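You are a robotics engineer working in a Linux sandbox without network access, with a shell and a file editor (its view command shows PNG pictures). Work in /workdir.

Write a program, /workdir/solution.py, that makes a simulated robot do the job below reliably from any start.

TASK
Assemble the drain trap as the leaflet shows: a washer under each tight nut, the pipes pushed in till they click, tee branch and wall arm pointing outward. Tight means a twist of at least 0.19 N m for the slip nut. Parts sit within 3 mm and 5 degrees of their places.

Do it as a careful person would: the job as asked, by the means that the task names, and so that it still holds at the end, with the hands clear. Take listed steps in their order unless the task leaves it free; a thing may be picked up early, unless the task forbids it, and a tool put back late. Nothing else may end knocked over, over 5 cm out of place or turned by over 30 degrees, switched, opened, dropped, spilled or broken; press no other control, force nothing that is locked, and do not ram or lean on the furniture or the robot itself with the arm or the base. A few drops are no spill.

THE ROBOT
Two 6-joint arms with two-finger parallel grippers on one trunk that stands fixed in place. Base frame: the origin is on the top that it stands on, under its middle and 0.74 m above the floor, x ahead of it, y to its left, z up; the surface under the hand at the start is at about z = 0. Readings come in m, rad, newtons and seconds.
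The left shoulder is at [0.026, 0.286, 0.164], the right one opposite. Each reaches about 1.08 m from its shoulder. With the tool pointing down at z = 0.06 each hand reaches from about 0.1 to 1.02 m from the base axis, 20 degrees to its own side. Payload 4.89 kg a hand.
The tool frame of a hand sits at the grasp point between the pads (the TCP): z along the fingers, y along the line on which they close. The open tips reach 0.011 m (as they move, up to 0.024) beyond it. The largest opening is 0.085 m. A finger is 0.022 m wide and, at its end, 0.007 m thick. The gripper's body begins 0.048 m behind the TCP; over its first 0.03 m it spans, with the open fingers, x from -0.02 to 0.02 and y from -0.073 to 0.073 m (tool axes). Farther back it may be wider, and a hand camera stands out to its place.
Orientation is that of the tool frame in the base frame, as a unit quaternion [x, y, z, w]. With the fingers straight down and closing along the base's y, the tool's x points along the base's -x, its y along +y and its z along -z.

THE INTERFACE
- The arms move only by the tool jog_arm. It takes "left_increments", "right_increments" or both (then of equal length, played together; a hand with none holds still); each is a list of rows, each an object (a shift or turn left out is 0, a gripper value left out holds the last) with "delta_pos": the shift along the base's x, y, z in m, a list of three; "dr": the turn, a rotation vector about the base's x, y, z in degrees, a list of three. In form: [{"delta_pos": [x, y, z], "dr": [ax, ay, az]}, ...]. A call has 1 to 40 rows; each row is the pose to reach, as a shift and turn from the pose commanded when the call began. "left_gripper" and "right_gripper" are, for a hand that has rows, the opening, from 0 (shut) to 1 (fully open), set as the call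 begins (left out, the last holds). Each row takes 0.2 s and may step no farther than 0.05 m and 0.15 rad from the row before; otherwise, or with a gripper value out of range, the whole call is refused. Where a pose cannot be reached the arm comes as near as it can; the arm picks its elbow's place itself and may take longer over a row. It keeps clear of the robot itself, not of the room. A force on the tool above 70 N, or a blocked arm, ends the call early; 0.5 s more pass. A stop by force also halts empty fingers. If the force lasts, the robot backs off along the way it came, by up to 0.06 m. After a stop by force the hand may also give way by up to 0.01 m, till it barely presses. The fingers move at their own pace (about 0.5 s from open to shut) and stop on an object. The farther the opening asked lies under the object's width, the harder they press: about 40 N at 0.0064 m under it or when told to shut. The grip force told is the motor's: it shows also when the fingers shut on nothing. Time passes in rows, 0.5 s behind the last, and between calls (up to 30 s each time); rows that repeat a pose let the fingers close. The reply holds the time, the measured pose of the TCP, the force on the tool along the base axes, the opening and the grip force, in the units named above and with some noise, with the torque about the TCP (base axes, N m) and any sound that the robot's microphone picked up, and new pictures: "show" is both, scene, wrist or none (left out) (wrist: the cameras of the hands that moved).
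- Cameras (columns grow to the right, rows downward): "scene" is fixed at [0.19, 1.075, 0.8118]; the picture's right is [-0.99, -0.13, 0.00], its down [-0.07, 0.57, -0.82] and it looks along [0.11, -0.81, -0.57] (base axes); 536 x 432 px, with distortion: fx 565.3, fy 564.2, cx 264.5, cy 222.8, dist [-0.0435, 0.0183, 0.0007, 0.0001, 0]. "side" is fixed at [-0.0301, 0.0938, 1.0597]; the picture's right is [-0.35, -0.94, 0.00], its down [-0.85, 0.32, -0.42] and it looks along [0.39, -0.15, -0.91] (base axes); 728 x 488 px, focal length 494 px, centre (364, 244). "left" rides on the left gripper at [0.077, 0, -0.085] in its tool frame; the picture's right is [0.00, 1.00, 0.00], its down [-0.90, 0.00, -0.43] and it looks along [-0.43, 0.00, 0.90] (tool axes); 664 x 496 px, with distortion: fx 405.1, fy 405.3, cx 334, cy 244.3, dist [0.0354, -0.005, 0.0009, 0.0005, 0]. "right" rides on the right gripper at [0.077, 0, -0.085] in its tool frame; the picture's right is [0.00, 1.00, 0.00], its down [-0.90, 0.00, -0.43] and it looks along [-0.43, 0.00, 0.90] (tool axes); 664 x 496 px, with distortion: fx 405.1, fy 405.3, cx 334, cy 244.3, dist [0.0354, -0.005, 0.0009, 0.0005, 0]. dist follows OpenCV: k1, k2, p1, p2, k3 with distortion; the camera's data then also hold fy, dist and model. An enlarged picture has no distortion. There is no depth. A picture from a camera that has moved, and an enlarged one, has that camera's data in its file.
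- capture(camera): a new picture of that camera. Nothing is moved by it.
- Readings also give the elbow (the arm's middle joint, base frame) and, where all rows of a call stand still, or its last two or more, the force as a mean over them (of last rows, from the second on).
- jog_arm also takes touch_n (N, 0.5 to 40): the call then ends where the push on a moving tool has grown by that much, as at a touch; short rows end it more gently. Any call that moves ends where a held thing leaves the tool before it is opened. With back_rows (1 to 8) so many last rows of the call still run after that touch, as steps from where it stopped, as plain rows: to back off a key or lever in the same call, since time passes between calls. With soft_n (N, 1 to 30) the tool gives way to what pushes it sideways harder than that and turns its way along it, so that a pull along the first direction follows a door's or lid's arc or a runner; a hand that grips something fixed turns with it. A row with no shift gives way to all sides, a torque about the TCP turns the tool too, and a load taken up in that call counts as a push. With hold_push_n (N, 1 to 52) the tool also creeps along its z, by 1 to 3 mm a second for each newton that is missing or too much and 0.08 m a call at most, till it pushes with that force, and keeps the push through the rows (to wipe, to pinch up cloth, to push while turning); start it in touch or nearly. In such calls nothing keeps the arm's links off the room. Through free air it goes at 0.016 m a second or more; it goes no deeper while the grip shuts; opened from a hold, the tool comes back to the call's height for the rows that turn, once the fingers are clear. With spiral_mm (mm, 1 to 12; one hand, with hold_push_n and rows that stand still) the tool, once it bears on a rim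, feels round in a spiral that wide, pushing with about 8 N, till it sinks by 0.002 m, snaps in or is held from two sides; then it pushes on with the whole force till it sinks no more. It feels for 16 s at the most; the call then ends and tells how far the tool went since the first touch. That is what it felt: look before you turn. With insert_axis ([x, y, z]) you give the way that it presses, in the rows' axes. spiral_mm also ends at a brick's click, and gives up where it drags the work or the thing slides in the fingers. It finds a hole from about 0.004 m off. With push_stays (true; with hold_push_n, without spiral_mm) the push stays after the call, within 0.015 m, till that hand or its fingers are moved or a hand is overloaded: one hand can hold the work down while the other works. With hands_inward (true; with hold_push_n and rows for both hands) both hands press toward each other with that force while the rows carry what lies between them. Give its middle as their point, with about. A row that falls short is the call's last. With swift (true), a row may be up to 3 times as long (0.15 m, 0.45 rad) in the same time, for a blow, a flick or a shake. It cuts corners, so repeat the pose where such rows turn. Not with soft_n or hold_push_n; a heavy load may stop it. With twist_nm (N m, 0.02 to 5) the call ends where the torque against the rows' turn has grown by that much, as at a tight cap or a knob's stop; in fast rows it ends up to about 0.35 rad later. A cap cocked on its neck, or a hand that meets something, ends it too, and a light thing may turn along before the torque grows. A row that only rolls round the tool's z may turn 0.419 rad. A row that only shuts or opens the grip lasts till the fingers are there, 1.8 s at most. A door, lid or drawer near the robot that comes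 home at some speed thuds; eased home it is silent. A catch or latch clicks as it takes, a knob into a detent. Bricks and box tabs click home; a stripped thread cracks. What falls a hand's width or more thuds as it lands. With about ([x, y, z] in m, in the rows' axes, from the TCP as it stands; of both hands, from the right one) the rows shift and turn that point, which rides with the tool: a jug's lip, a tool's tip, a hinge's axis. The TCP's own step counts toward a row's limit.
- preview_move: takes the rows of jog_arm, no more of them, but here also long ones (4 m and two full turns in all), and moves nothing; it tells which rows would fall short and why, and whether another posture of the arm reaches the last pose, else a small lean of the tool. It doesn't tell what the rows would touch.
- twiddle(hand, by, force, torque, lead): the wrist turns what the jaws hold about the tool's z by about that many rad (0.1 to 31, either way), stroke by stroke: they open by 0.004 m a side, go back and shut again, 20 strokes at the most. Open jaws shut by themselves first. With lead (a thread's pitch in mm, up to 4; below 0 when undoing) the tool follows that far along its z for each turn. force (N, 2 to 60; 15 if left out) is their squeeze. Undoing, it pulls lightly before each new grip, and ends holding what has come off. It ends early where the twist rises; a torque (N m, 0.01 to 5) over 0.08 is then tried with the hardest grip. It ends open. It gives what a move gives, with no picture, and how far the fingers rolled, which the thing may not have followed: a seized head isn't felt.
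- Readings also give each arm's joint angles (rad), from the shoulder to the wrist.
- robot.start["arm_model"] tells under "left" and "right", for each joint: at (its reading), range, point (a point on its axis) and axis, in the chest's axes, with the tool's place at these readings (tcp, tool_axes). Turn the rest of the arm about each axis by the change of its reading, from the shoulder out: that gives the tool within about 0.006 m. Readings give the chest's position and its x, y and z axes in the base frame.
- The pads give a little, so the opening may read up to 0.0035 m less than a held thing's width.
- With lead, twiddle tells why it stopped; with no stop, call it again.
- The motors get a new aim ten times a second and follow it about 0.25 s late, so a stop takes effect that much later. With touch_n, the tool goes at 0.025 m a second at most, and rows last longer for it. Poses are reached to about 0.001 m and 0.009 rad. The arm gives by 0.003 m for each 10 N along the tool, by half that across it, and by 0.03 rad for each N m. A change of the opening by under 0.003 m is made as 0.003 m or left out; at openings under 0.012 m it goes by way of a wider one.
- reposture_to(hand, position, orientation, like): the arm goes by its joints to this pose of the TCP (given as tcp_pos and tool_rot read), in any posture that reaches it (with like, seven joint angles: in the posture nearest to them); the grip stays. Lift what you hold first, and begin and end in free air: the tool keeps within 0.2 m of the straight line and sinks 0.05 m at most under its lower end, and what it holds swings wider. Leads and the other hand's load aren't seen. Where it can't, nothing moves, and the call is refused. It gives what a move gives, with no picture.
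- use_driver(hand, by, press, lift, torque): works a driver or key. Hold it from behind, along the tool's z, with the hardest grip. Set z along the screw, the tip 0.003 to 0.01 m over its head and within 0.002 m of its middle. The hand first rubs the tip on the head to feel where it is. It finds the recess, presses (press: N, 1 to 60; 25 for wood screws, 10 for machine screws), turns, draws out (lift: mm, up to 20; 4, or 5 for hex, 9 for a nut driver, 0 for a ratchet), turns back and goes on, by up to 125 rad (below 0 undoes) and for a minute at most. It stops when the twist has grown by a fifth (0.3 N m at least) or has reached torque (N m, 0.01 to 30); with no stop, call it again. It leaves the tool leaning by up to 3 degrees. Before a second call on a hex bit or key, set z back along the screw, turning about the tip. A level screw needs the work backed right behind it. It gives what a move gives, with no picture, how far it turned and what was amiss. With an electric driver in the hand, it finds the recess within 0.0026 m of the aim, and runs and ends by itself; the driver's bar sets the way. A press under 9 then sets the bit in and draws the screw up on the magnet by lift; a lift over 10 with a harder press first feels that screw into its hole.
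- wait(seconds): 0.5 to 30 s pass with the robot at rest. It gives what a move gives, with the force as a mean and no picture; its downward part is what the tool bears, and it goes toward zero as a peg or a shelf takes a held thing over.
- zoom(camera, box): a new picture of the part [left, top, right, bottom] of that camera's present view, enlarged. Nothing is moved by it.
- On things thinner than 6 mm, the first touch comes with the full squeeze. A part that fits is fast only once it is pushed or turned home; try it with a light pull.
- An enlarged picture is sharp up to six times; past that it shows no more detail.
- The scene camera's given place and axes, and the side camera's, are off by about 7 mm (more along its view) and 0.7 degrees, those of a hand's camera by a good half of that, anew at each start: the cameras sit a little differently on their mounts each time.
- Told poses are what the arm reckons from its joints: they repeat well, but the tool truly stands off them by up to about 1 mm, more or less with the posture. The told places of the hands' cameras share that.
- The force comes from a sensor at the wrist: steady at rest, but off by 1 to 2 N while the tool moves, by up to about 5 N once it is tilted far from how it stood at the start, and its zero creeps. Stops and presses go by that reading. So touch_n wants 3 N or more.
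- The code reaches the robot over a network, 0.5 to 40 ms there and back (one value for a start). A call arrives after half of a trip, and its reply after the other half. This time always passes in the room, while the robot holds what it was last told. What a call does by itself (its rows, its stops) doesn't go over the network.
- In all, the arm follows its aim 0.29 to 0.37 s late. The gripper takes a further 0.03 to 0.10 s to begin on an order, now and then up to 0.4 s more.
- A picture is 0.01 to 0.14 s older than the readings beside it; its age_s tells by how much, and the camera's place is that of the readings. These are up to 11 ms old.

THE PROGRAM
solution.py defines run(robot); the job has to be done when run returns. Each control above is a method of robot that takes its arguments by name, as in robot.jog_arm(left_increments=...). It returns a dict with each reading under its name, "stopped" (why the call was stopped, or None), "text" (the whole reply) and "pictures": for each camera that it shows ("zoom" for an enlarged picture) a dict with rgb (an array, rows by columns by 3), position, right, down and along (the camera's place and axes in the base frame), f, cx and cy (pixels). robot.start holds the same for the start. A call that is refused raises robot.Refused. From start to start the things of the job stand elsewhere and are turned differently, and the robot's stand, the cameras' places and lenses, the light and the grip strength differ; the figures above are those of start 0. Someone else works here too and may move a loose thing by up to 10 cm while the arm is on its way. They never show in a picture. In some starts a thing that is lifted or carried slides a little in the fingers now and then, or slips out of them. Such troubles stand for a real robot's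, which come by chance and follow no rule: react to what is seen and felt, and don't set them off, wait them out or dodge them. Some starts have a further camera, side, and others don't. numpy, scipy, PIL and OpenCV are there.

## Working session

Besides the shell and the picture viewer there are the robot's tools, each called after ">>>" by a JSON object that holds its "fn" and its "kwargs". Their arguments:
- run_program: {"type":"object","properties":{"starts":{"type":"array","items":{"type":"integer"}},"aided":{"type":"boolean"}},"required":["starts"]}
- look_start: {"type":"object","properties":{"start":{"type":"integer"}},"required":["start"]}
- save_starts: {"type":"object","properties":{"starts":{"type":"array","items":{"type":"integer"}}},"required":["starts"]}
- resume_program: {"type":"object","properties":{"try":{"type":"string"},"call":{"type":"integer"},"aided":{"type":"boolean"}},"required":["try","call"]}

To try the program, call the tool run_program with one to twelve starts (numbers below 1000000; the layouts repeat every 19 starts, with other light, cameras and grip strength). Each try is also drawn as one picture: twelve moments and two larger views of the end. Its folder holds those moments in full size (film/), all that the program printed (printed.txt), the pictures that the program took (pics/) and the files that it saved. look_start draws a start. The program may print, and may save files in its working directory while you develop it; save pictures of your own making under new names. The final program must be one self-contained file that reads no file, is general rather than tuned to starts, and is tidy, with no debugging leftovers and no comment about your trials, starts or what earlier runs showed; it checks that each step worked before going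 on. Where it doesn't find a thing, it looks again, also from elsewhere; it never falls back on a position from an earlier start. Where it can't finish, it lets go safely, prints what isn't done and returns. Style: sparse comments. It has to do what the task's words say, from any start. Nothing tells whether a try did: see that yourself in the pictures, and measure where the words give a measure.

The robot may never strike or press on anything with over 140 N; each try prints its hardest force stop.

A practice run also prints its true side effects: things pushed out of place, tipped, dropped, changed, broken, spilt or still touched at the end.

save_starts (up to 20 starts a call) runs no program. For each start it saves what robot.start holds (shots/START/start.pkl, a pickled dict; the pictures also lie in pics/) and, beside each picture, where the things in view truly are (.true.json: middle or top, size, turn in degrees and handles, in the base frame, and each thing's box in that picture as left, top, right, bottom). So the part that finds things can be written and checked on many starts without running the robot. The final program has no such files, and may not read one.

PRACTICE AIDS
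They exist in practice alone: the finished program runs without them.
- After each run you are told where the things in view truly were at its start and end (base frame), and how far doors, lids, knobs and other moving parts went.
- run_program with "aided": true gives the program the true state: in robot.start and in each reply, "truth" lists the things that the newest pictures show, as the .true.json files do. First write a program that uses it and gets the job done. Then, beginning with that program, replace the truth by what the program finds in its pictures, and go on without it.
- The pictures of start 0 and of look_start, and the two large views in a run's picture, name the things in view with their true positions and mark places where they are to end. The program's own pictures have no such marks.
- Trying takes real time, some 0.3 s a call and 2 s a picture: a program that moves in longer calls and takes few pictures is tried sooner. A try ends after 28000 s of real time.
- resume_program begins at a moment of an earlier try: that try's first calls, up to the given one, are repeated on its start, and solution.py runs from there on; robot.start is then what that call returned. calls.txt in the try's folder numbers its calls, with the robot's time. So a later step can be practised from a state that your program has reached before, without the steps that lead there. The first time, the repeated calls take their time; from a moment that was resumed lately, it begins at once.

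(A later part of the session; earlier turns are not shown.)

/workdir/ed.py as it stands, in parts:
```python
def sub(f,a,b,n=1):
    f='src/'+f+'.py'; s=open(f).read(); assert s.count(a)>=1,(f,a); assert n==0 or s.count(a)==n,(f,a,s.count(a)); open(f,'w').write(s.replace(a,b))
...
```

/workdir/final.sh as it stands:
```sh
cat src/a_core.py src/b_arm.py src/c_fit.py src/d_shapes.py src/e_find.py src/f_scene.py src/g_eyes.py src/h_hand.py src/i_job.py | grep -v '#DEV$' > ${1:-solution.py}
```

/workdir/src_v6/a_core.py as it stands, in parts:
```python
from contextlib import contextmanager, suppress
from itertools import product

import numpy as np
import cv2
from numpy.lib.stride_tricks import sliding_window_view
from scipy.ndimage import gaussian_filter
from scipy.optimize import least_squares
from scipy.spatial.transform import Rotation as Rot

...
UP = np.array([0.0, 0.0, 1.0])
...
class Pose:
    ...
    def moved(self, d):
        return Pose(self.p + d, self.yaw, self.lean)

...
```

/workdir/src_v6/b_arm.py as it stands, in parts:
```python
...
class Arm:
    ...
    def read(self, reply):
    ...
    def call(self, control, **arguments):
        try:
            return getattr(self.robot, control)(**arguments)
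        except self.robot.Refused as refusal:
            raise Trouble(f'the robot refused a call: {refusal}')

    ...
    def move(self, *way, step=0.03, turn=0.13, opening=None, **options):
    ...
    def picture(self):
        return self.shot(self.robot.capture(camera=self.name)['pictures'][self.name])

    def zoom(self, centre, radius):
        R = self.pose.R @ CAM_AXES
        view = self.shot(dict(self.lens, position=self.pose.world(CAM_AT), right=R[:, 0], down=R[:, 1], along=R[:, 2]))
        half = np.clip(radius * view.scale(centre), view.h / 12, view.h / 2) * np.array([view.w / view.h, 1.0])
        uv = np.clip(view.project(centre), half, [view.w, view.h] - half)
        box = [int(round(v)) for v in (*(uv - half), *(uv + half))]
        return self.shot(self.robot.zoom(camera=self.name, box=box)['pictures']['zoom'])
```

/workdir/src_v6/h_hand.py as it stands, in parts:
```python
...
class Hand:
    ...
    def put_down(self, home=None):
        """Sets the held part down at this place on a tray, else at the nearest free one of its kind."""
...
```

```bash
cd /workdir && cat -n src/h_hand.py
```

```text
     1	
     2	
     3	def holding(held, part, near_yaw):
     4	    """The tool pose at which a part that sits in the hand like held stands like part."""
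     5	    R = part.R @ held.R.T
     6	    return Pose.of(part.p - R @ held.p, R, near_yaw)
     7	
     8	
     9	class Grip:
    10	    """How a part sits in the hand. A makeshift grip only serves to lay the part down anew."""
    11	
    12	    def __init__(self, held, width, play, sideways, makeshift):
    13	        self.held, self.width, self.play, self.sideways, self.makeshift = held, width, play, sideways, makeshift
    14	        self.on_top = not (sideways or makeshift)
    15	
    16	    def on(self, part, near_yaw=0.0):
    17	        return holding(self.held, part, near_yaw)
    18	
    19	
    20	def grip_round(kind, offset, pitch=0):
    21	    """The hand is turned round the part's axis by offset and pitched against it (degrees).
    22	    Past 45 degrees it takes the part from the side, past 90 from below."""
    23	    sideways, inverted = 45 < abs(pitch) <= 90, abs(pitch) > 90
    24	    width, bite = np.array((kind.side if sideways else kind.top)[:2]) * MM
    25	    c, s = np.cos(np.radians(pitch)), abs(np.sin(np.radians(pitch)))
    26	    crossing = vec(-7 * MM * np.sign(pitch) * c, 0, tip_reach(width) - 10 * MM * s * s)
    27	    bite += 6.5 * MM * min(s, 0.28)
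    28	    depth = bite - (11 - 7 * abs(c) + 10 * s * abs(c)) * s * MM
    29	    pose = Pose.pitched(-(kind.length - depth if inverted else depth) * UP, offset, pitch)
    30	    held = Thing(kind.free, np.zeros(3)).within(pose.moved(-pose.R @ crossing))
    31	    return Grip(held, width, min(bite / 3, 4 * MM), sideways, inverted or sideways and not kind.is_pipe)
    32	
    33	
    34	def layings(held):
    35	    """The hand's best pitches for laying the held part down, each after its cost: a pipe flat, and a ring either
    36	    so that it settles upright or squarely on its edge."""
    37	    def cost(pitch):
    38	        part = held.on(Pose.pitched(np.zeros(3), 0, pitch)).righted()
    39	        if part.kind.is_pipe:
    40	            return abs(pitch) / 60 + 300 * (part.middle[2] - part.bottom)
    41	        return abs(pitch) / 60 + (max(part.tilt - 20, 0) / 8 if part.tilt < ON_EDGE else 8 + (part.tilt - 90) ** 2 / 10)
    42	
    43	    best = min(range(-60, 61, 2) if held.kind.is_pipe else range(-48, 67, 2), key=cost)
    44	    return [(cost(pitch), pitch) for pitch in best * np.array([1, 0.8, 0.6])[:1 + 2 * (abs(best) > 30)]]
    45	
    46	
    47	def makeshift_grips(part):
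    48	    """Grips across any straight stretch of a pipe that keep the hand clear of the rest of it, with their costs."""
    49	    for x, z, slope, width in part.kind.stretches:
    50	        along, width = part.R @ ry(slope)[:, 2], width * MM
    51	        balls = np.vstack([hand_balls(width + 2 * MM), hand_balls(part.kind.opening)])
    52	        yaws = bearing(along) + np.arange(0, 360, 180 if flat(along) > 0.15 else 30)
    53	        for yaw, pitch, roll in product(yaws, (-36, -18, 0, 18, 36), (0, -16, 16) if flat(along) > 0.7 else [0]):
    54	            pose = Pose(part.world(vec(x, 0, z) * MM), yaw, rz(yaw)[:2, :2] @ (roll, pitch))
    55	            pose = pose.moved(((6 if roll else 10) * MM - tip_reach(width)) * pose.R[:, 2])
    56	            way = pose.world(balls[:, :3]) + np.arange(0, 0.1, 0.015)[:, None, None] * UP
    57	            if np.all(part.distances(way) > balls[:, 3]):
    58	                held = part.within(pose)
    59	                cost = 16 + 15 * (part.tilt < 15) + abs(roll) / 4 + layings(held)[0][0] + 60 * flat(pose.p - part.middle)
    60	                yield Grip(held, width, 4 * MM, False, True), cost
    61	
    62	
    63	def grips_for(part):
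    64	    """The grips that suit a part as it lies, with their costs."""
    65	    kind, pitches = part.kind, []
    66	    if part.tilt < 70:
    67	        pitches += [(pitch, kind.top, abs(pitch) / (8 if pitch > 0 else 4)) for pitch in kind.pitches]
    68	    if kind.is_pipe and part.tilt < 140:
    69	        pitches += [(pitch, kind.side, cost + 15 * (part.tilt < 30)) for pitch, cost in ((55, 8), (65, 7), (75, 9), (90, 13))]
    70	    if not kind.is_pipe and part.tilt > 30:
    71	        pitches += [(pitch, kind.side, 8 + layings(grip_round(kind, 0, pitch).held)[0][0])
    72	                    for pitch in (55, 70, 90, 110, 125, 140, 148, 156, -55, -70, -90, -105, -116, -124, -132)]
    73	    grips = [(grip_round(kind, offset, pitch), cost + extra) for pitch, way, cost in pitches for offset, extra in way[2]]
    74	    return grips + list(makeshift_grips(Thing(kind.fallen, part.p, part.R)))
    75	
    76	
    77	class Hand:
    78	    """Takes, carries and sets down parts."""
    79	
    80	    def __init__(self, eyes):
    81	        self.eyes, self.scene, self.arm = eyes, eyes.scene, eyes.arm
    82	        self.kind, self.grip, self.gripped, self.shoves = WASHER, None, 0.0, 0
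    83	
    84	    def snags(self, part, pose):
    85	        """The cost of what the close views of a fallen part show where the fingertips would come down."""
    86	        x, y = np.mgrid[-13:14:2, 0:11:2].reshape(2, -1) * MM
    87	        opening = part.kind.opening
    88	        tips = [pose.world(np.column_stack([x, sign * (opening / 2 + y), 0 * x + tip_reach(opening)])) for sign in (1, -1)]
    89	        return 30 * sum(roughness(part.pics[0], points, part) for points in tips)
    90	
    91	    def ways_to_take(self, part, end=None, detour=20):
    92	        """A grip with which the wrist cannot bring the part to its end costs detour more."""
    93	        scene, kind, fallen = self.scene, part.kind, part.shape is part.kind.fallen
    94	        columns, at_end = scene.columns(part.p), scene.columns(end and end.p)
    95	        for grip, cost in grips_for(part):
    96	            pose = grip.on(part)
    97	            if np.linalg.norm(pose.lean) > 66 or fingertips(pose, grip.width)[:, 2].min() < part.bottom + 2 * MM:
    98	                continue
    99	            cost += (np.linalg.norm(pose.lean) / 25) ** 2 + 20 * pose.R[2, 1] ** 2 + (self.snags(part, pose) if fallen else 0)
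   100	            for pose in pose.spun():
   101	                extra = abs(pose.yaw + 60) / 200 + scene.cost(pose, kind.opening, columns)
   102	                if extra < np.inf and end and kind.keyed and grip.on_top:
   103	                    lasts = grip.on(end).spun() if detour < np.inf else [grip.on(end, pose.yaw)]
   104	                    extra += min([scene.cost(last, kind.width, at_end) for last in lasts] + [detour])
   105	                if extra < np.inf:
   106	                    yield cost + extra, [scene.lifted(pose), pose], part, grip
   107	
   108	    def close_on(self, ways, kind):
   109	        """Closes the fingers on the part that is easiest to take, and returns it as listed."""
   110	        scene, arm, self.kind = self.scene, self.arm, kind
   111	        _, (_, pose), listed, grip = scene.reach(ways, kind.opening)
   112	        fallen = listed.shape is kind.fallen
   113	
   114	        def sight(part, span, turn, least):
   115	            seen = (self.eyes.measure_loose if turn > 3 else self.eyes.measure)(part, span, turn * np.array([fallen, fallen, fallen or kind.keyed]))
   116	            note('take', kind.name, show(arm.pose), 'part', show(seen))  #DEV
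   117	            if seen.share < least:
   118	                if listed in scene.loose:
   119	                    scene.loose.remove(listed)
   120	                raise Missing(kind, listed)
   121	            part = seen if seen.share > 0.45 else part
   122	            return part, grip.on(part, pose.yaw)
   123	
   124	        part, pose = sight(listed, (8, 8, 3), 3 if fallen else 6, 0.35 if fallen else 0.5)
   125	        arm.go(pose.at(arm.aim.p[2]))
   126	        if not arm.move(pose, step=0.005, touch_n=6):
   127	            short = arm.pose.p[2] - pose.p[2]
   128	            note(' short', short * 1e3, arm.force, arm.torque.tolist())  #DEV
   129	            if short > grip.play:
   130	                scene.balked += list(fingertips(pose, kind.opening))
   131	                arm.go(scene.lifted(arm.aim), step=0.01)
   132	                sight(part, (3, 3, 3), 2, 0.45)
   133	                raise Trouble(f'the fingers cannot get round the {kind.name}')
   134	            arm.shift(0.7 * MM * UP)
   135	        elif np.linalg.norm(arm.pose.p - arm.aim.p) > 2.5 * MM:
   136	            scene.balked.append(Posture(arm, arm.aim).wrist)
   137	            raise Trouble(f'the {kind.name} is out of reach')
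   138	        part, pose = sight(part, (4, 4, 1), 1 if fallen else 2, 0.25)
   139	        if flat(pose.p - arm.pose.p) > 0.9 * MM:
   140	            arm.move(pose.at(arm.aim.p[2]), step=0.001, touch_n=6)
   141	        arm.grip(grip.width - 0.012)
   142	        note(' closed', show(arm.pose), arm.width * 1e3, arm.force, arm.reply['left_gripper_force'])  #DEV
   143	        if abs(arm.width - grip.width) > 4 * MM:
   144	            arm.grip(kind.opening)
   145	            scene.balked += list(fingertips(pose, kind.opening))
   146	            raise Trouble(f'the fingers have missed the {kind.name}')
   147	        listed.p, listed.R = part.p, part.R
   148	        scene.held = Thing(kind.free if grip.on_top else kind.fallen, part.p, part.R).within(arm.pose)
   149	        scene.held.p[1] = grip.held.p[1]
   150	        self.grip, self.gripped = grip, arm.width
   151	        return listed
   152	
   153	    def pick(self, kind, parts, end=None):
   154	        ways = [way for part in parts for way in self.ways_to_take(part, end)]
   155	        if not kind.is_pipe and min([way[0] for way in ways], default=np.inf) > 30 * (1 + self.shoves):
   156	            self.shoves += 1
   157	            hint = self.dislodge(parts[0])
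   158	            self.scene.loose.remove(parts[0])
   159	            raise Missing(kind, hint)
   160	        self.scene.loose.remove(self.close_on(ways, kind))
   161	        self.arm.go(self.arm.aim.moved(0.035 * UP), step=0.008)
   162	        self.scene.climb()
   163	        if self.grip.makeshift:
   164	            raise Missing(kind, self.lay_down())
   165	        if self.grip.sideways:
   166	            self.eyes.measure_held(10)
   167	
   168	    def has_part(self):
   169	        return bool(self.scene.held) and self.arm.width > self.gripped - 8 * MM
   170	
   171	    def vacant(self, kinds):
   172	        """The places on the trays that parts of these kinds have left."""
   173	        return [home for home in self.scene.homes if home.kind in kinds
   174	                and all(part is not home and flat(part.middle - home.p) > 0.055 for part in self.scene.loose)]
   175	
   176	    def lay_down(self):
   177	        """Lays the held part down, to be taken anew, and returns it as it should lie."""
   178	        scene, arm, held = self.scene, self.arm, self.scene.held
   179	        columns, options = scene.columns(), []
   180	        places = [(home.p[:2], 0) for home in self.vacant((NUT, WASHER))]
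   181	        places += [((x, y), 3) for x in (0.2, 0.28, 0.36) for y in np.arange(-0.2, 0.45, 0.06)]
   182	        for (first, pitch), (place, second), yaw in product(layings(held), places, range(-270, 180, 20)):
   183	            pose = Pose.pitched(np.zeros(3), yaw, pitch)
   184	            part = held.on(pose).righted()
   185	            on_edge = not part.kind.is_pipe and part.tilt >= ON_EDGE
   186	            pose = pose.moved(vec(*place + 0.02 * on_edge * part.axis[:2], TRAY_FLOOR) - vec(*part.middle[:2], part.bottom))
   187	            cost = first + second + scene.cost(pose, arm.width, columns, 0.025) + flat(pose.p - arm.aim.p)
   188	            if cost < np.inf:
   189	                way = [scene.lifted(pose), pose, self.drawn_back(pose), scene.lifted(self.drawn_back(pose))]
   190	                if on_edge:
   191	                    way += [Pose(vec(*place + d * part.axis[:2], 0.075), yaw) for d in (0.063, 0)]
   192	                    cost += sum(scene.cost(stroke, 0, columns) for stroke in way[-2:])
   193	                options.append((cost + scene.crowding(pose.moved(0.08 * UP)), way))
   194	        pose = scene.reach(options)[1][1]
   195	        arm.move(pose.moved(0.02 * UP), step=0.005, touch_n=5) and arm.move(pose.moved(-0.008 * UP), step=0.002, touch_n=3)
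   196	        part = held.on(arm.pose).righted()
   197	        note(' laid', show(arm.pose), show(part), arm.stopped)  #DEV
   198	        arm.shift(0.4 * MM * UP)
   199	        self.let_go()
   200	        if not part.kind.is_pipe and part.tilt >= ON_EDGE:
   201	            with suppress(Trouble):
   202	                return self.topple(part, [-1])
   203	        return part
   204	
   205	    def shove(self, ring, strokes, axis):
   206	        """Draws the closed fingertips, held about along the axis, through the easiest of the (cost, start, end) strokes."""
   207	        scene, arm, options = self.scene, self.arm, []
   208	        columns = scene.columns(ring.p)
   209	        for (cost, *points), yaw, pitch in product(strokes, range(-360, 181, 90), (0, 15, -15, 30, -30, 42, 55)):
   210	            pose = Pose.pitched(np.zeros(3), wrap(bearing(points[1] - points[0])) + yaw, pitch)
   211	            start, end = (pose.moved(point - tip_reach(0) * pose.R[:, 2]) for point in points)
   212	            cost += 12 * np.linalg.norm(np.cross(axis, pose.R[:, 2])) + yaw % 180 / 45 + scene.cost(start, 0, columns, under=True)
   213	            if cost < np.inf:
   214	                before, after = (pose.moved(-0.09 * pose.R[:, 2]) for pose in (start, end))
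   215	                cost += sum(scene.cost(pose, 0, columns, under=pose is end) for pose in (before, end, after))
   216	                options.append((cost, [scene.lifted(before), before, start, end, after], points))
   217	        _, (_, before, start, end, after), points = scene.reach(options, 0.0)
   218	        arm.go(before, step=0.02)
   219	        arm.move(start, step=0.004, touch_n=4)
   220	        arm.shift(MM * UP)
   221	        arm.move(end.at(arm.aim.p[2]), step=0.004, touch_n=5)
   222	        note(' shoved', show(start), show(arm.pose), arm.stopped)  #DEV
   223	        arm.move(arm.aim.moved(0.01 * UP), arm.aim.moved(after.p - end.p), step=0.01)
   224	        scene.climb()
   225	        return points
   226	
   227	    def topple(self, ring, signs=(-1, 1)):
   228	        """Tips over a ring that stands on its edge; toward its lower end it comes to lie upright. Returns it as it should lie."""
   229	        top, way = vec(*ring.middle[:2], ring.bottom + 0.8 * ring.kind.width), unit(ring.axis * [1, 1, 0])
   230	        run_up = 0.033 + ring.kind.length / 2
   231	        start, end = self.shove(ring, [(5 * (sign > 0), top - sign * run_up * way, top + sign * 0.022 * way) for sign in signs], UP)
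   232	        return Thing(ring.shape, vec(*(ring.middle + 0.03 * unit(end - start))[:2], ring.bottom + ring.kind.length))
   233	
   234	    def dislodge(self, ring):
   235	        """Moves a ring that lies where the fingers cannot get round it, and returns it as it should lie."""
   236	        if ON_EDGE < ring.tilt < 180 - ON_EDGE:
   237	            return self.topple(ring)
   238	        hole, columns = ring.middle - 0.2 * ring.kind.length * UP, self.scene.columns(ring.p)
   239	        ways = [0.065 * heading(yaw) for yaw in range(0, 360, 20)]
   240	        costs = [sum(self.scene.cost(Pose(ring.p + way + 0.01 * UP, yaw), FULL_OPEN, columns, 0.03) > 3 for yaw in range(-150, 1, 30)) for way in ways]
   241	        start, end = self.shove(ring, [(3 * cost, hole, hole + way) for cost, way in zip(costs, ways)], ring.axis)
   242	        return Thing(ring.shape, ring.p + 0.85 * (end - start), ring.R)
   243	
   244	    def bring(self, end, yaws, aside):
   245	        """Brings the held part upright over its end, or that far aside of it, at the best of the (yaw, cost) pairs."""
   246	        scene, width, options = self.scene, self.arm.width, []
   247	        columns, at_end = scene.columns(), scene.columns(end)
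   248	        for yaw, extra in yaws or [(yaw, 0) for yaw in range(0, 360, 20)]:
   249	            for pose in holding(scene.held, Thing(None, end, rz(yaw)), 0).spun():
   250	                cost = extra + scene.cost(pose, width, at_end) + abs(pose.yaw + 60) / 100
   251	                if cost == np.inf:
   252	                    continue
   253	                first = scene.lifted(pose.moved(aside * heading(pose.yaw)))
   254	                way = [first, pose.at(max(first.p[2], scene.lifted(pose).p[2])), pose]
   255	                cost += scene.cost(first, width, columns)
   256	                with scene.supposing(scene.held.on(pose)):
   257	                    way += [self.drawn_back(pose), scene.lifted(self.drawn_back(pose))]
   258	                    cost += max(scene.cost(after, self.kind.opening, at_end) for after in way[-2:])
   259	                options.append((cost, way, yaw))
   260	        return scene.reach(options)[2]
   261	
   262	    def lower(self, end, yaw, travel, ground):
   263	        """Lowers the held part by travel to its end, feeling for the opening if it lands on a rim, but not so far that the
   264	        fingertips would come below ground. Returns how much of that way is left."""
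   265	        scene, arm = self.scene, self.arm
   266	
   267	        def above(height):
   268	            return holding(scene.held, Thing(None, end + height * UP, rz(yaw)), arm.aim.yaw)
   269	
   270	        def gap():
   271	            if not self.has_part():
   272	                raise Missing(scene.held.kind)
   273	            note('  gap', (arm.pose.p - above(0).p) * 1e3, arm.force, bool(arm.stopped))  #DEV
   274	            return arm.pose.p[2] - above(0).p[2]
   275	
   276	        arm.go(above(0).at(max(arm.aim.p[2], above(travel + 0.014).p[2])), above(travel + 0.014))
   277	        self.eyes.measure_held(3)
   278	        corners = above(0).world([(x, 0, tip_reach(arm.width)) for x in (-0.011, 0.011)])
   279	        short = max(ground - corners[:, 2].min(), -0.005)
   280	        if short > travel / 2:
   281	            arm.move(above(short + 0.5 * MM), step=0.002, touch_n=3)
   282	            return max(gap() - short - MM, 0)
   283	        arm.go(above(travel + 0.003))
   284	        for touch in (3, 5):
   285	            on_rim = not arm.move(above(travel - 0.006), step=0.001, touch_n=touch) and gap() > travel - min(0.004, travel / 2)
   286	            if not on_rim:
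   287	                break
   288	        if on_rim:
   289	            arm.jog([arm.aim] * 3, hold_push_n=8, spiral_mm=3 + self.grip.sideways, insert_axis=[0, 0, -1])
   290	            arm.move(above(0).moved(arm.pose.p - above(0).p), turn=0.02)
   291	            note('  spiral', arm.reply['text'][-160:].replace('\n', ' | '))  #DEV
   292	        elif not arm.stopped or gap() > 0.004:
   293	            if arm.move(above(short if self.kind.is_pipe else -0.004), step=0.002, touch_n=5) and (short < -0.004 or not self.kind.is_pipe):
   294	                gap()
   295	                raise Shifted()
   296	        return gap()
   297	
   298	    def set_in(self, seat, yaws=None):
   299	        """Sets the held part into its seat and keeps hold of it; returns where it is to end, and its yaw."""
   300	        scene, kind = self.scene, self.scene.held.kind
   301	        mouth = Thing(kind.mouth, scene.trap.world(seat.p))
   302	        yaw = self.bring(mouth.p + kind.rest * UP, yaws, 0 if self.grip.sideways else 0.058)
   303	        if not self.grip.sideways:
   304	            held = [scene.held.on(self.arm.pose)]
   305	            seen = self.eyes.measure(mouth, (8, 8, 1), others=held)
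   306	            note(' seat', show(self.arm.pose), show(seen), 'change', (seen.p - mouth.p) * 1e3)  #DEV
   307	            if seen.share < 0.45 and kind is NUT and locate(seen.pics, Thing(SOCKET, mouth.p), held, (8, 8, 1)).share > 0.7:
   308	                scene.fitted.remove(scene.part_at(seat, WASHER))
   309	                raise Missing(WASHER)
   310	            if seen.share < 0.45:
   311	                raise Shifted()
   312	            mouth = seen
   313	        axis = scene.held.axis
   314	        if not self.eyes.measure_held(10) or axis @ scene.held.axis < np.cos(np.radians(12)):
   315	            raise Trouble(f'the {kind.name} is askew in the fingers')
   316	        end = mouth.p + kind.rest * UP
   317	        gap = self.lower(end, yaw, kind.travel, mouth.p[2] + {WASHER: 0, NUT: -0.02}.get(kind, NUT_TIGHT + MM))
   318	        if gap > kind.travel - min(0.008, kind.travel / 2):
   319	            raise Trouble(f'the {kind.name} does not go in')
   320	        return end, yaw
   321	
   322	    def drawn_back(self, pose):
   323	        return pose.moved(-(0.05 if pose.sideways else self.kind.top[1] * MM + 0.02) * pose.R[:, 2])
   324	
   325	    def let_go(self):
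   326	        scene, arm = self.scene, self.arm
   327	        arm.resume()
   328	        arm.grip(max(self.kind.opening, arm.width))
   329	        scene.held = None
   330	        if not arm.move(self.drawn_back(arm.aim), step=0.01):
   331	            scene.climb()
   332	
   333	    def put_down(self, home=None):
   334	        """Sets the held part down at this place on a tray, else at the nearest free one of its kind."""
   335	        scene, kind = self.scene, self.scene.held.kind
   336	        if not self.grip.on_top:
   337	            return self.eyes.search(kind, self.lay_down())
   338	        home = home or min(self.vacant([kind]), key=lambda home: flat(home.p - self.arm.aim.p), default=None)
   339	        if not home:
   340	            raise Trouble(f'there is no room for the {kind.name}')
   341	        end = vec(*home.p[:2], TRAY_FLOOR + kind.length)
   342	        yaw = self.bring(end, [(home.yaw, 0)] * int(kind.keyed), 0.0)
   343	        self.eyes.measure_held(10)
   344	        if not kind.is_pipe:
   345	            self.arm.move(holding(scene.held, Thing(None, end - 0.005 * UP, rz(yaw)), self.arm.aim.yaw), step=0.004, touch_n=3)
   346	        elif self.lower(end, yaw, 0.027, HOLDER_TOP + MM) > 0.012:
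   347	            raise Trouble(f'the {kind.name} cannot be set down')
   348	        scene.loose.append(Thing(kind.shape, end, rz(yaw)))
   349	        self.let_go()
```

```bash
cd /workdir && cat -n src/i_job.py
```

```text
     1	
     2	
     3	class Seat:
     4	    """One of the three sockets, in the trap's frame, and the way that a branch in it is to point."""
     5	
     6	    def __init__(self, x, z, outward):
     7	        self.p, self.outward = vec(x, 0, z) * MM, outward
     8	
     9	
    10	class Job:
    11	    def __init__(self, robot):
    12	        self.arm, self.spare = Arm(robot, 'left'), Arm(robot, 'right')
    13	        self.scene = Scene(self.arm)
    14	        self.eyes = Eyes(self.scene)
    15	        self.hand = Hand(self.eyes)
    16	        self.bound_for = None
    17	
    18	    def make_room(self):
    19	        """One hand does the work; the other waits high up, out of its way."""
    20	        for arm in (self.arm, self.spare):
    21	            arm.go(arm.aim.at(max(arm.aim.p[2], 0.315)), Pose([0.46, arm.side * 0.3, 0.32]))
    22	        self.spare.go(Pose([0.46, -0.15, 0.32]), Pose([0.29, 0.02, 0.32]), Pose([0.25, -0.02, 0.55]), Pose([0.25, -0.05, 0.78], 0, (30, -30)))
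    23	
    24	    def look_round(self):
    25	        self.scene.trap = self.eyes.find_board()
    26	        self.eyes.calibrate()
    27	        self.eyes.orient_trap()
    28	        note('trap', show(self.scene.trap))  #DEV
    29	        self.eyes.list_parts()
    30	
    31	    def end_of(self, kind, seat):
    32	        trap = self.scene.trap
    33	        return Thing(kind.shape, trap.world(seat.p + kind.rest * UP), rz(trap.yaw + seat.outward))
    34	
    35	    def fetch(self, kind, seat):
    36	        """Picks up a part of this kind, unless one is in the hand; one that lies on the trap or astray goes first."""
    37	        scene = self.scene
    38	        self.bound_for = self.end_of(kind, seat)
    39	        if scene.held and scene.held.kind is not kind:
    40	            self.hand.put_down()
    41	        if not scene.held:
    42	            if len(scene.listed(kind)) < kind.count:
    43	                raise Missing(kind)
    44	            parts = [part for part in scene.loose if part.kind is kind]
    45	            in_the_way = [part for part in parts if np.linalg.norm(part.p - self.bound_for.p) < 0.045]
    46	            self.hand.pick(kind, in_the_way or [part for part in parts if part.shape is kind.fallen] or parts, self.bound_for)
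    47	
    48	    def place(self, seat, yaws=None):
    49	        """Sets the held part into its seat and lists it there; the fingers stay closed on it."""
    50	        scene = self.scene
    51	        end, yaw = self.hand.set_in(seat, yaws)
    52	        scene.fitted.append(Thing(scene.held.kind.seated, end, rz(yaw)).within(scene.trap))
    53	        scene.held = None
    54	        return yaw
    55	
    56	    def inspect(self, listed):
    57	        """Lists a fitted part as it is seen now, and returns it."""
    58	        scene, kind, expected = self.scene, listed.kind, listed.on(self.scene.trap)
    59	        for turn in (0, 50, -100):
    60	            if turn or self.arm.aim.sideways or flat(self.arm.aim.p - expected.p) > 0.06:
    61	                scene.look(expected.middle, 0.2, 15, self.arm.aim.yaw + turn + np.array([0, -30, 30, -70, 70, -120, 120]))
    62	            part = self.eyes.measure_loose(expected, (4, 4, 7 if kind.is_pipe else 4), (3, 3, 3 * kind.keyed))
    63	            note(' placed', show(part), 'off', (part.p - expected.p) * 1e3)  #DEV
    64	            if part.share > 0.4:
    65	                listed.p, listed.R = scene.trap.local(part.p), scene.trap.R.T @ part.R
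    66	                return part
    67	        if listed.fast:
    68	            raise Shifted()
    69	        scene.fitted.remove(listed)
    70	        raise Missing(kind, expected)
    71	
    72	    def unlist(self, listed):
    73	        self.scene.fitted.remove(listed)
    74	        self.scene.loose.append(Thing(listed.kind.shape, self.scene.trap.world(listed.p)))
    75	
    76	    def put_on(self, kind, seat, slack):
    77	        scene = self.scene
    78	        if not scene.part_at(seat, kind):
    79	            self.fetch(kind, seat)
    80	            self.place(seat)
    81	            self.hand.let_go()
    82	        listed = scene.part_at(seat, kind)
    83	        end = scene.trap.world(listed.p)
    84	        part = self.inspect(listed)
    85	        if flat(part.p - end) > 2 * MM or part.p[2] - end[2] > slack or part.tilt > 3.5:
    86	            self.unlist(listed)
    87	            raise Trouble(f'the {kind.name} does not sit right')
    88	
    89	    def fit_washer(self, seat):
    90	        self.put_on(WASHER, seat, 1.7 * MM)
    91	
    92	    def come_onto(self, part, pose_at, opening):
    93	        """Goes over a fitted part and down to pose_at(part, yaw), or to the first touch."""
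    94	        scene, arm, columns = self.scene, self.arm, self.scene.columns(part.p)
    95	        poses = [pose_at(part, yaw) for yaw in range(-130, 0, 20)]
    96	        yaw = scene.reach([(abs(pose.yaw + 70) / 20 + scene.cost(pose, opening, columns), [scene.lifted(pose), pose])
    97	                           for pose in poses], opening)[1][1].yaw
    98	        part = self.eyes.measure(part, (6, 6, 4), (0, 0, 3 * part.kind.keyed))
    99	        note(' onto', show(arm.pose), show(part))  #DEV
   100	        if part.share < 0.4:
   101	            raise Shifted()
   102	        arm.go(pose_at(part, yaw).at(arm.aim.p[2]))
   103	        arm.move(pose_at(part, yaw), step=0.003, touch_n=5)
   104	        return part
   105	
   106	    def come_round(self, nut):
   107	        return self.come_onto(nut, lambda nut, yaw: grip_round(NUT, yaw).on(Thing(None, nut.p), yaw), NUT.opening)
   108	
   109	    def is_tight(self):
   110	        """Tries the nut between the open fingers with a small turn in the hardest grip."""
   111	        arm = self.arm
   112	        zero = arm.torque[2]
   113	        arm.grip(NUT.width - 0.012)
   114	        for _ in range(6):
   115	            arm.jog([Pose(arm.aim.p, arm.aim.yaw - 1.5, arm.aim.lean)] * 3)
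   116	            note('  twist %.2f' % (arm.torque[2] - zero), arm.force, arm.width)  #DEV
   117	            if arm.torque[2] - zero > 0.28:
   118	                return True
   119	        return False
   120	
   121	    def fit_nut(self, seat):
   122	        scene, arm = self.scene, self.arm
   123	        if not scene.part_at(seat, WASHER):
   124	            self.fit_washer(seat)
   125	        if not (scene.part_at(seat, NUT) and scene.part_at(seat, NUT).fast):
   126	            self.put_on(NUT, seat, 2.5 * MM)
   127	        listed = scene.part_at(seat, NUT)
   128	        nut = self.come_round(listed.on(scene.trap))
   129	        if arm.stopped:
   130	            raise Shifted()
   131	        listed.fast = True
   132	        tight = any(arm.twiddle(8.0, 3.0) and self.is_tight() for _ in range(4))
   133	        self.hand.let_go()
   134	        listed.p = vec(*scene.trap.local(nut.p)[:2], seat.p[2] + NUT_TIGHT)
   135	        nut = self.inspect(listed)
   136	        rise = listed.p[2] - seat.p[2] - NUT_TIGHT
   137	        if tight and rise < 2.2 * MM:
   138	            return
   139	        if rise > 3.5 * MM:
   140	            self.come_round(nut)
   141	            arm.twiddle(-8.0, -3.0)
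   142	            self.unlist(listed)
   143	            self.hand.let_go()
   144	        raise Trouble('the slip nut does not tighten')
   145	
   146	    def push(self):
   147	        """Pushes down, a little harder each time, until a click, or until the fingers slide."""
   148	        arm = self.arm
   149	        clicks, zero, loaded_at = arm.clicks, min(arm.force[2], 0), None
   150	        for _ in range(30):
   151	            arm.shift(-1.5 * MM * UP, step=0.001)
   152	            note('  push', arm.pose.p * 1e3, arm.force)  #DEV
   153	            if loaded_at is None and arm.force[2] - zero > 8:
   154	                loaded_at = arm.pose.p[2]
   155	            if arm.clicks > clicks or arm.stopped or arm.force[2] - zero > 38 or (loaded_at or 0) - arm.pose.p[2] > 0.007:
   156	                break
   157	        arm.move(arm.pose, step=0.004)
   158	        return arm.clicks > clicks
   159	
   160	    def press(self, part):
   161	        """Presses a pipe home with the fingertips on its top."""
   162	        kind = part.kind
   163	        opening, along, top = (0.0, 0.006, 0.014) if kind is WALL_ARM else (kind.width - 0.014, 0.0, 0.0)
   164	
   165	        def pose_at(part, yaw):
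   166	            return Pose(part.world([along, 0, top]) + (tip_reach(opening) - 0.002) * UP, yaw)
   167	
   168	        self.come_onto(part, pose_at, opening)
   169	        clicked = self.push()
   170	        self.arm.go(self.arm.aim.moved(0.03 * UP), step=0.01)
   171	        self.arm.grip(kind.opening)
   172	        return clicked
   173	
   174	    def turn_pipe(self, listed, goal):
   175	        """Takes a pipe that stands in its socket from the top, and turns it the way that it is to point."""
   176	        scene, hand, kind, part = self.scene, self.hand, listed.kind, listed.on(self.scene.trap)
   177	        ways = hand.ways_to_take(Thing(kind.seated, part.p, rz(part.yaw)), goal, np.inf)
   178	        part = hand.close_on([way for way in ways if way[3].on_top], kind)
   179	        held, scene.held = scene.held, None
   180	        for _ in range(3 * kind.keyed):
   181	            self.arm.move(holding(held, Thing(None, part.p, goal.R), self.arm.aim.yaw), turn=0.04, twist_nm=0.5)
   182	            seen = self.eyes.measure(held.on(self.arm.pose), (2, 2, 1), (0, 0, 3))
   183	            note(' turned', show(seen), 'goal %.1f' % goal.yaw)  #DEV
   184	            if seen.share > 0.45:
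   185	                held = Thing(held.shape, part.p, seen.R).within(self.arm.pose)
   186	            listed.R = scene.trap.R.T @ held.on(self.arm.pose).R
   187	            if abs(wrap(listed.on(scene.trap).yaw - goal.yaw)) < 1.5:
   188	                break
   189	
   190	    def fit_pipe(self, kind, seat):
   191	        scene, hand, ready = self.scene, self.hand, False
   192	        if kind.keyed and not scene.held:
   193	            self.eyes.recheck_trap()
   194	        goal = self.end_of(kind, seat)
   195	        if not scene.part_at(seat, kind):
   196	            self.fetch(kind, seat)
   197	            offs = [(off, 2 * abs(off)) for off in (0, 8, -8)] + [(off, 17 + abs(off) / 8) for off in range(-120, 121, 15)]
   198	            yaw = self.place(seat, [(goal.yaw + off, cost / (1 + 4 * hand.grip.sideways)) for off, cost in offs if kind.keyed])
   199	            ready = not hand.grip.sideways and (not kind.keyed or yaw == goal.yaw)
   200	            if not ready:
   201	                hand.let_go()
   202	        listed = scene.part_at(seat, kind)
   203	        if not listed.fast:
   204	            if not ready:
   205	                self.inspect(listed)
   206	                self.turn_pipe(listed, goal)
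   207	            listed.fast = self.push()
   208	            hand.let_go()
   209	        part = self.inspect(listed)
   210	        if not listed.fast and kind.keyed and abs(wrap(part.yaw - goal.yaw)) > 3.5:
   211	            raise Trouble(f'the {kind.name} has turned in its socket')
   212	        if not listed.fast or part.p[2] - goal.p[2] > 2.5 * MM:
   213	            listed.fast |= self.press(part)
   214	            part = self.inspect(listed)
   215	        if part.p[2] - goal.p[2] > (2.5 if listed.fast else 0.8) * MM:
   216	            raise Trouble(f'the {kind.name} does not click home')
   217	        if kind.keyed and abs(wrap(part.yaw - goal.yaw)) > 5:
   218	            print(f'Not done: the {kind.name} is fast in its socket but does not point straight outward.')
   219	
   220	    def clear_overhang(self, seat):
   221	        """Moves any part that the wall arm would hide from the hand to a place that another part has left."""
   222	        scene, hand = self.scene, self.hand
   223	
   224	        def awkwardness(part):
   225	            with scene.supposing(self.end_of(WALL_ARM, seat)):
   226	                return min([way[0] for way in hand.ways_to_take(part)], default=np.inf)
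   227	
   228	        self.bound_for = None
   229	        while scene.held or (hidden := [part for part in scene.loose if part.kind is not WALL_ARM and awkwardness(part) > 8]):
   230	            kind = (scene.held or hidden[0]).kind
   231	            note('hidden', kind.name)  #DEV
   232	            homes = hand.vacant([TEE, TAILPIECE] if kind.is_pipe else [WASHER, NUT])
   233	            costs = [awkwardness(Thing(kind.shape, vec(*home.p[:2], TRAY_FLOOR + kind.length))) for home in homes]
   234	            if not scene.held:
   235	                if min(costs, default=np.inf) > 8:
   236	                    return
   237	                hand.pick(kind, hidden[:1])
   238	            hand.put_down(homes[int(np.argmin(costs))])
   239	
   240	    def get_clear(self):
   241	        """Lifts the hand over everything, with its fingers open unless they hold a part."""
   242	        scene, arm = self.scene, self.arm
   243	        arm.resume()
   244	        if not self.hand.has_part() and (scene.held or scene.lifted(arm.aim).p[2] > arm.aim.p[2] + MM):
   245	            self.hand.let_go()
   246	        scene.climb()
   247	
   248	    def recover(self, trouble, again):
   249	        """Gets the hand clear and finds out how things stand now."""
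   250	        scene = self.scene
   251	        if scene.held and not self.hand.has_part():
   252	            trouble = Missing(scene.held.kind)
   253	        self.get_clear()
   254	        if scene.held and (again or isinstance(trouble, Missing)):
   255	            self.hand.put_down()
   256	        if isinstance(trouble, Missing):
   257	            self.arm.grip(FULL_OPEN)
   258	            bound_for = self.bound_for if self.bound_for and self.bound_for.kind is trouble.kind else None
   259	            self.eyes.search(trouble.kind, trouble.hint or bound_for)
   260	        if isinstance(trouble, Shifted):
   261	            self.eyes.recheck_trap()
   262	
   263	    def attempt(self, step, *arguments):
   264	        troubles = []
   265	        while len(troubles) < 12:
   266	            try:
   267	                if troubles:
   268	                    self.recover(troubles[-1], [str(trouble) for trouble in troubles[-2:-1]] == [str(troubles[-1])])
   269	                return step(*arguments)
   270	            except Trouble as trouble:
   271	                note('TROUBLE t%.0f' % self.arm.reply['clock'], trouble)  #DEV
   272	                troubles.append(trouble)
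   273	        raise troubles[-1]
   274	
   275	    def withdraw(self):
   276	        """Sets down what is still in the hand, and lifts the hand clear."""
   277	        scene, arm = self.scene, self.arm
   278	        arm.resume()
   279	        if self.hand.has_part():
   280	            try:
   281	                self.hand.put_down()
   282	            except Trouble:
   283	                arm.move(arm.aim.at(0.02), step=0.004, touch_n=4)
   284	                self.hand.let_go()
   285	        self.get_clear()
   286	        scene.reach([(abs(yaw - arm.aim.yaw), [Pose([0.3, 0.2, 0.31], yaw)]) for yaw in range(-180, 91, 30)])
   287	
   288	
   289	def run(robot):
   290	    job = Job(robot)
   291	    a, b, top = Seat(-46, 0, 180), Seat(46, 0, 0), Seat(-46, 86, 0)
   292	    steps = [('finding the trap', job.look_round),
   293	             ('washer on A', job.fit_washer, a), ('nut on A', job.fit_nut, a),
   294	             ('washer on B', job.fit_washer, b), ('nut on B', job.fit_nut, b),
   295	             ('tee', job.fit_pipe, TEE, a),
   296	             ('room for the wall arm', job.clear_overhang, b), ('wall arm', job.fit_pipe, WALL_ARM, b),
   297	             ('washer on the tee', job.fit_washer, top), ('nut on the tee', job.fit_nut, top),
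   298	             ('tailpiece', job.fit_pipe, TAILPIECE, top)]
   299	    t0 = time.time()  #DEV
   300	    try:
   301	        job.make_room()
   302	        while steps:
   303	            note('== %s t%.0f real %.0f' % (steps[0][0], job.arm.reply['clock'], time.time() - t0))  #DEV
   304	            job.attempt(*steps[0][1:])
   305	            steps.pop(0)
   306	    except Trouble as trouble:
   307	        print(f'Stopped because {trouble}. Not done: ' + ', '.join(step[0] for step in steps) + '.')
   308	    try:
   309	        job.withdraw()
   310	    except Trouble as trouble:
   311	        print(f'The hand is not back at its resting place because {trouble}.')
   312	    note('END', len(steps), 't%.0f real %.0f' % (job.arm.reply['clock'], time.time() - t0))  #DEV
```

```bash
cd /workdir && cat ed.py && cat > t1.py <<'EOF'
from ed import *
import glob, re
for f in glob.glob('src/[a-i]_*.py'):
    s = open(f).read()
    s = s.replace('np.linalg.norm(', 'norm(')
    open(f, 'w').write(s)
sub('src/a_core.py', '''import numpy as np
import cv2
from numpy.lib.stride_tricks import sliding_window_view
''', '''import cv2
import numpy as np
from numpy.lib.stride_tricks import sliding_window_view
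from numpy.linalg import norm
''')
sub('src/a_core.py', '''from contextlib import''', '''"""Assembles the drain trap with the left hand, guided by that hand's camera and its sense of force."""
from contextlib import''')
sub('src/b_arm.py', "self.robot.capture(camera=self.name)", "self.call('capture', camera=self.name)")
sub('src/b_arm.py', "self.robot.zoom(camera=self.name, box=box)", "self.call('zoom', camera=self.name, box=box)")
sub('src/h_hand.py', '''        arm.move(pose.moved(0.02 * UP), step=0.005, touch_n=5) and arm.move(pose.moved(-0.008 * UP), step=0.002, touch_n=3)
''', '''        if arm.move(pose.moved(0.02 * UP), step=0.005, touch_n=5):
            arm.move(pose.moved(-0.008 * UP), step=0.002, touch_n=3)
''')
sub('src/i_job.py', "hand.put_down(homes[int(np.argmin(costs))])", "hand.put_down(homes[int(np.argmin(costs))] if homes else None)")
EOF
python3 t1.py; grep -n "\bnorm\b" src/*.py | grep -v "norm(" ; grep -n "key=lambda [a-z]*: -\?[a-z]*\.share" src/*.py | cut -c1-60
```

```text
def sub(f,a,b,n=1):
    f='src/'+f+'.py'; s=open(f).read(); assert s.count(a)>=1,(f,a); assert n==0 or s.count(a)==n,(f,a,s.count(a)); open(f,'w').write(s.replace(a,b))
def between(f,a,b,new):
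    f='src/'+f+'.py'; s=open(f).read(); assert s.count(a)==1,(f,a,s.count(a)); i=s.index(a); j=s.index(b,i+1) if b else len(s); open(f,'w').write(s[:i]+new+s[j:])
src/c_fit.py:340:    return max((locate(pics, guess, span=(2
src/g_eyes.py:158:            yield from sorted(parts, key=l
src/g_eyes.py:173:        scene.loose += sorted((part for pa
src/g_eyes.py:198:        return max([found] + [other for ot
src/g_eyes.py:211:            best = max((locate(part.pics, Traceback (most recent call last):
  File "/workdir/t1.py", line 7, in <module>
    sub('src/a_core.py', '''import numpy as np
    ~~~^^^^^^^^^^^^^^^^^^^^^^^^^^^^^^^^^^^^^^^
    import cv2
    ^^^^^^^^^^
    ...<4 lines>...
    from numpy.linalg import norm
    ^^^^^^^^^^^^^^^^^^^^^^^^^^^^^
    ''')
    ^^^^
  File "/workdir/ed.py", line 2, in sub
    f='src/'+f+'.py'; s=open(f).read(); assert s.count(a)>=1,(f,a); assert n==0 or s.count(a)==n,(f,a,s.count(a)); open(f,'w').write(s.replace(a,b))
                        ~~~~^^^
FileNotFoundError: [Errno 2] No such file or directory: 'src/src/a_core.py.py'
```

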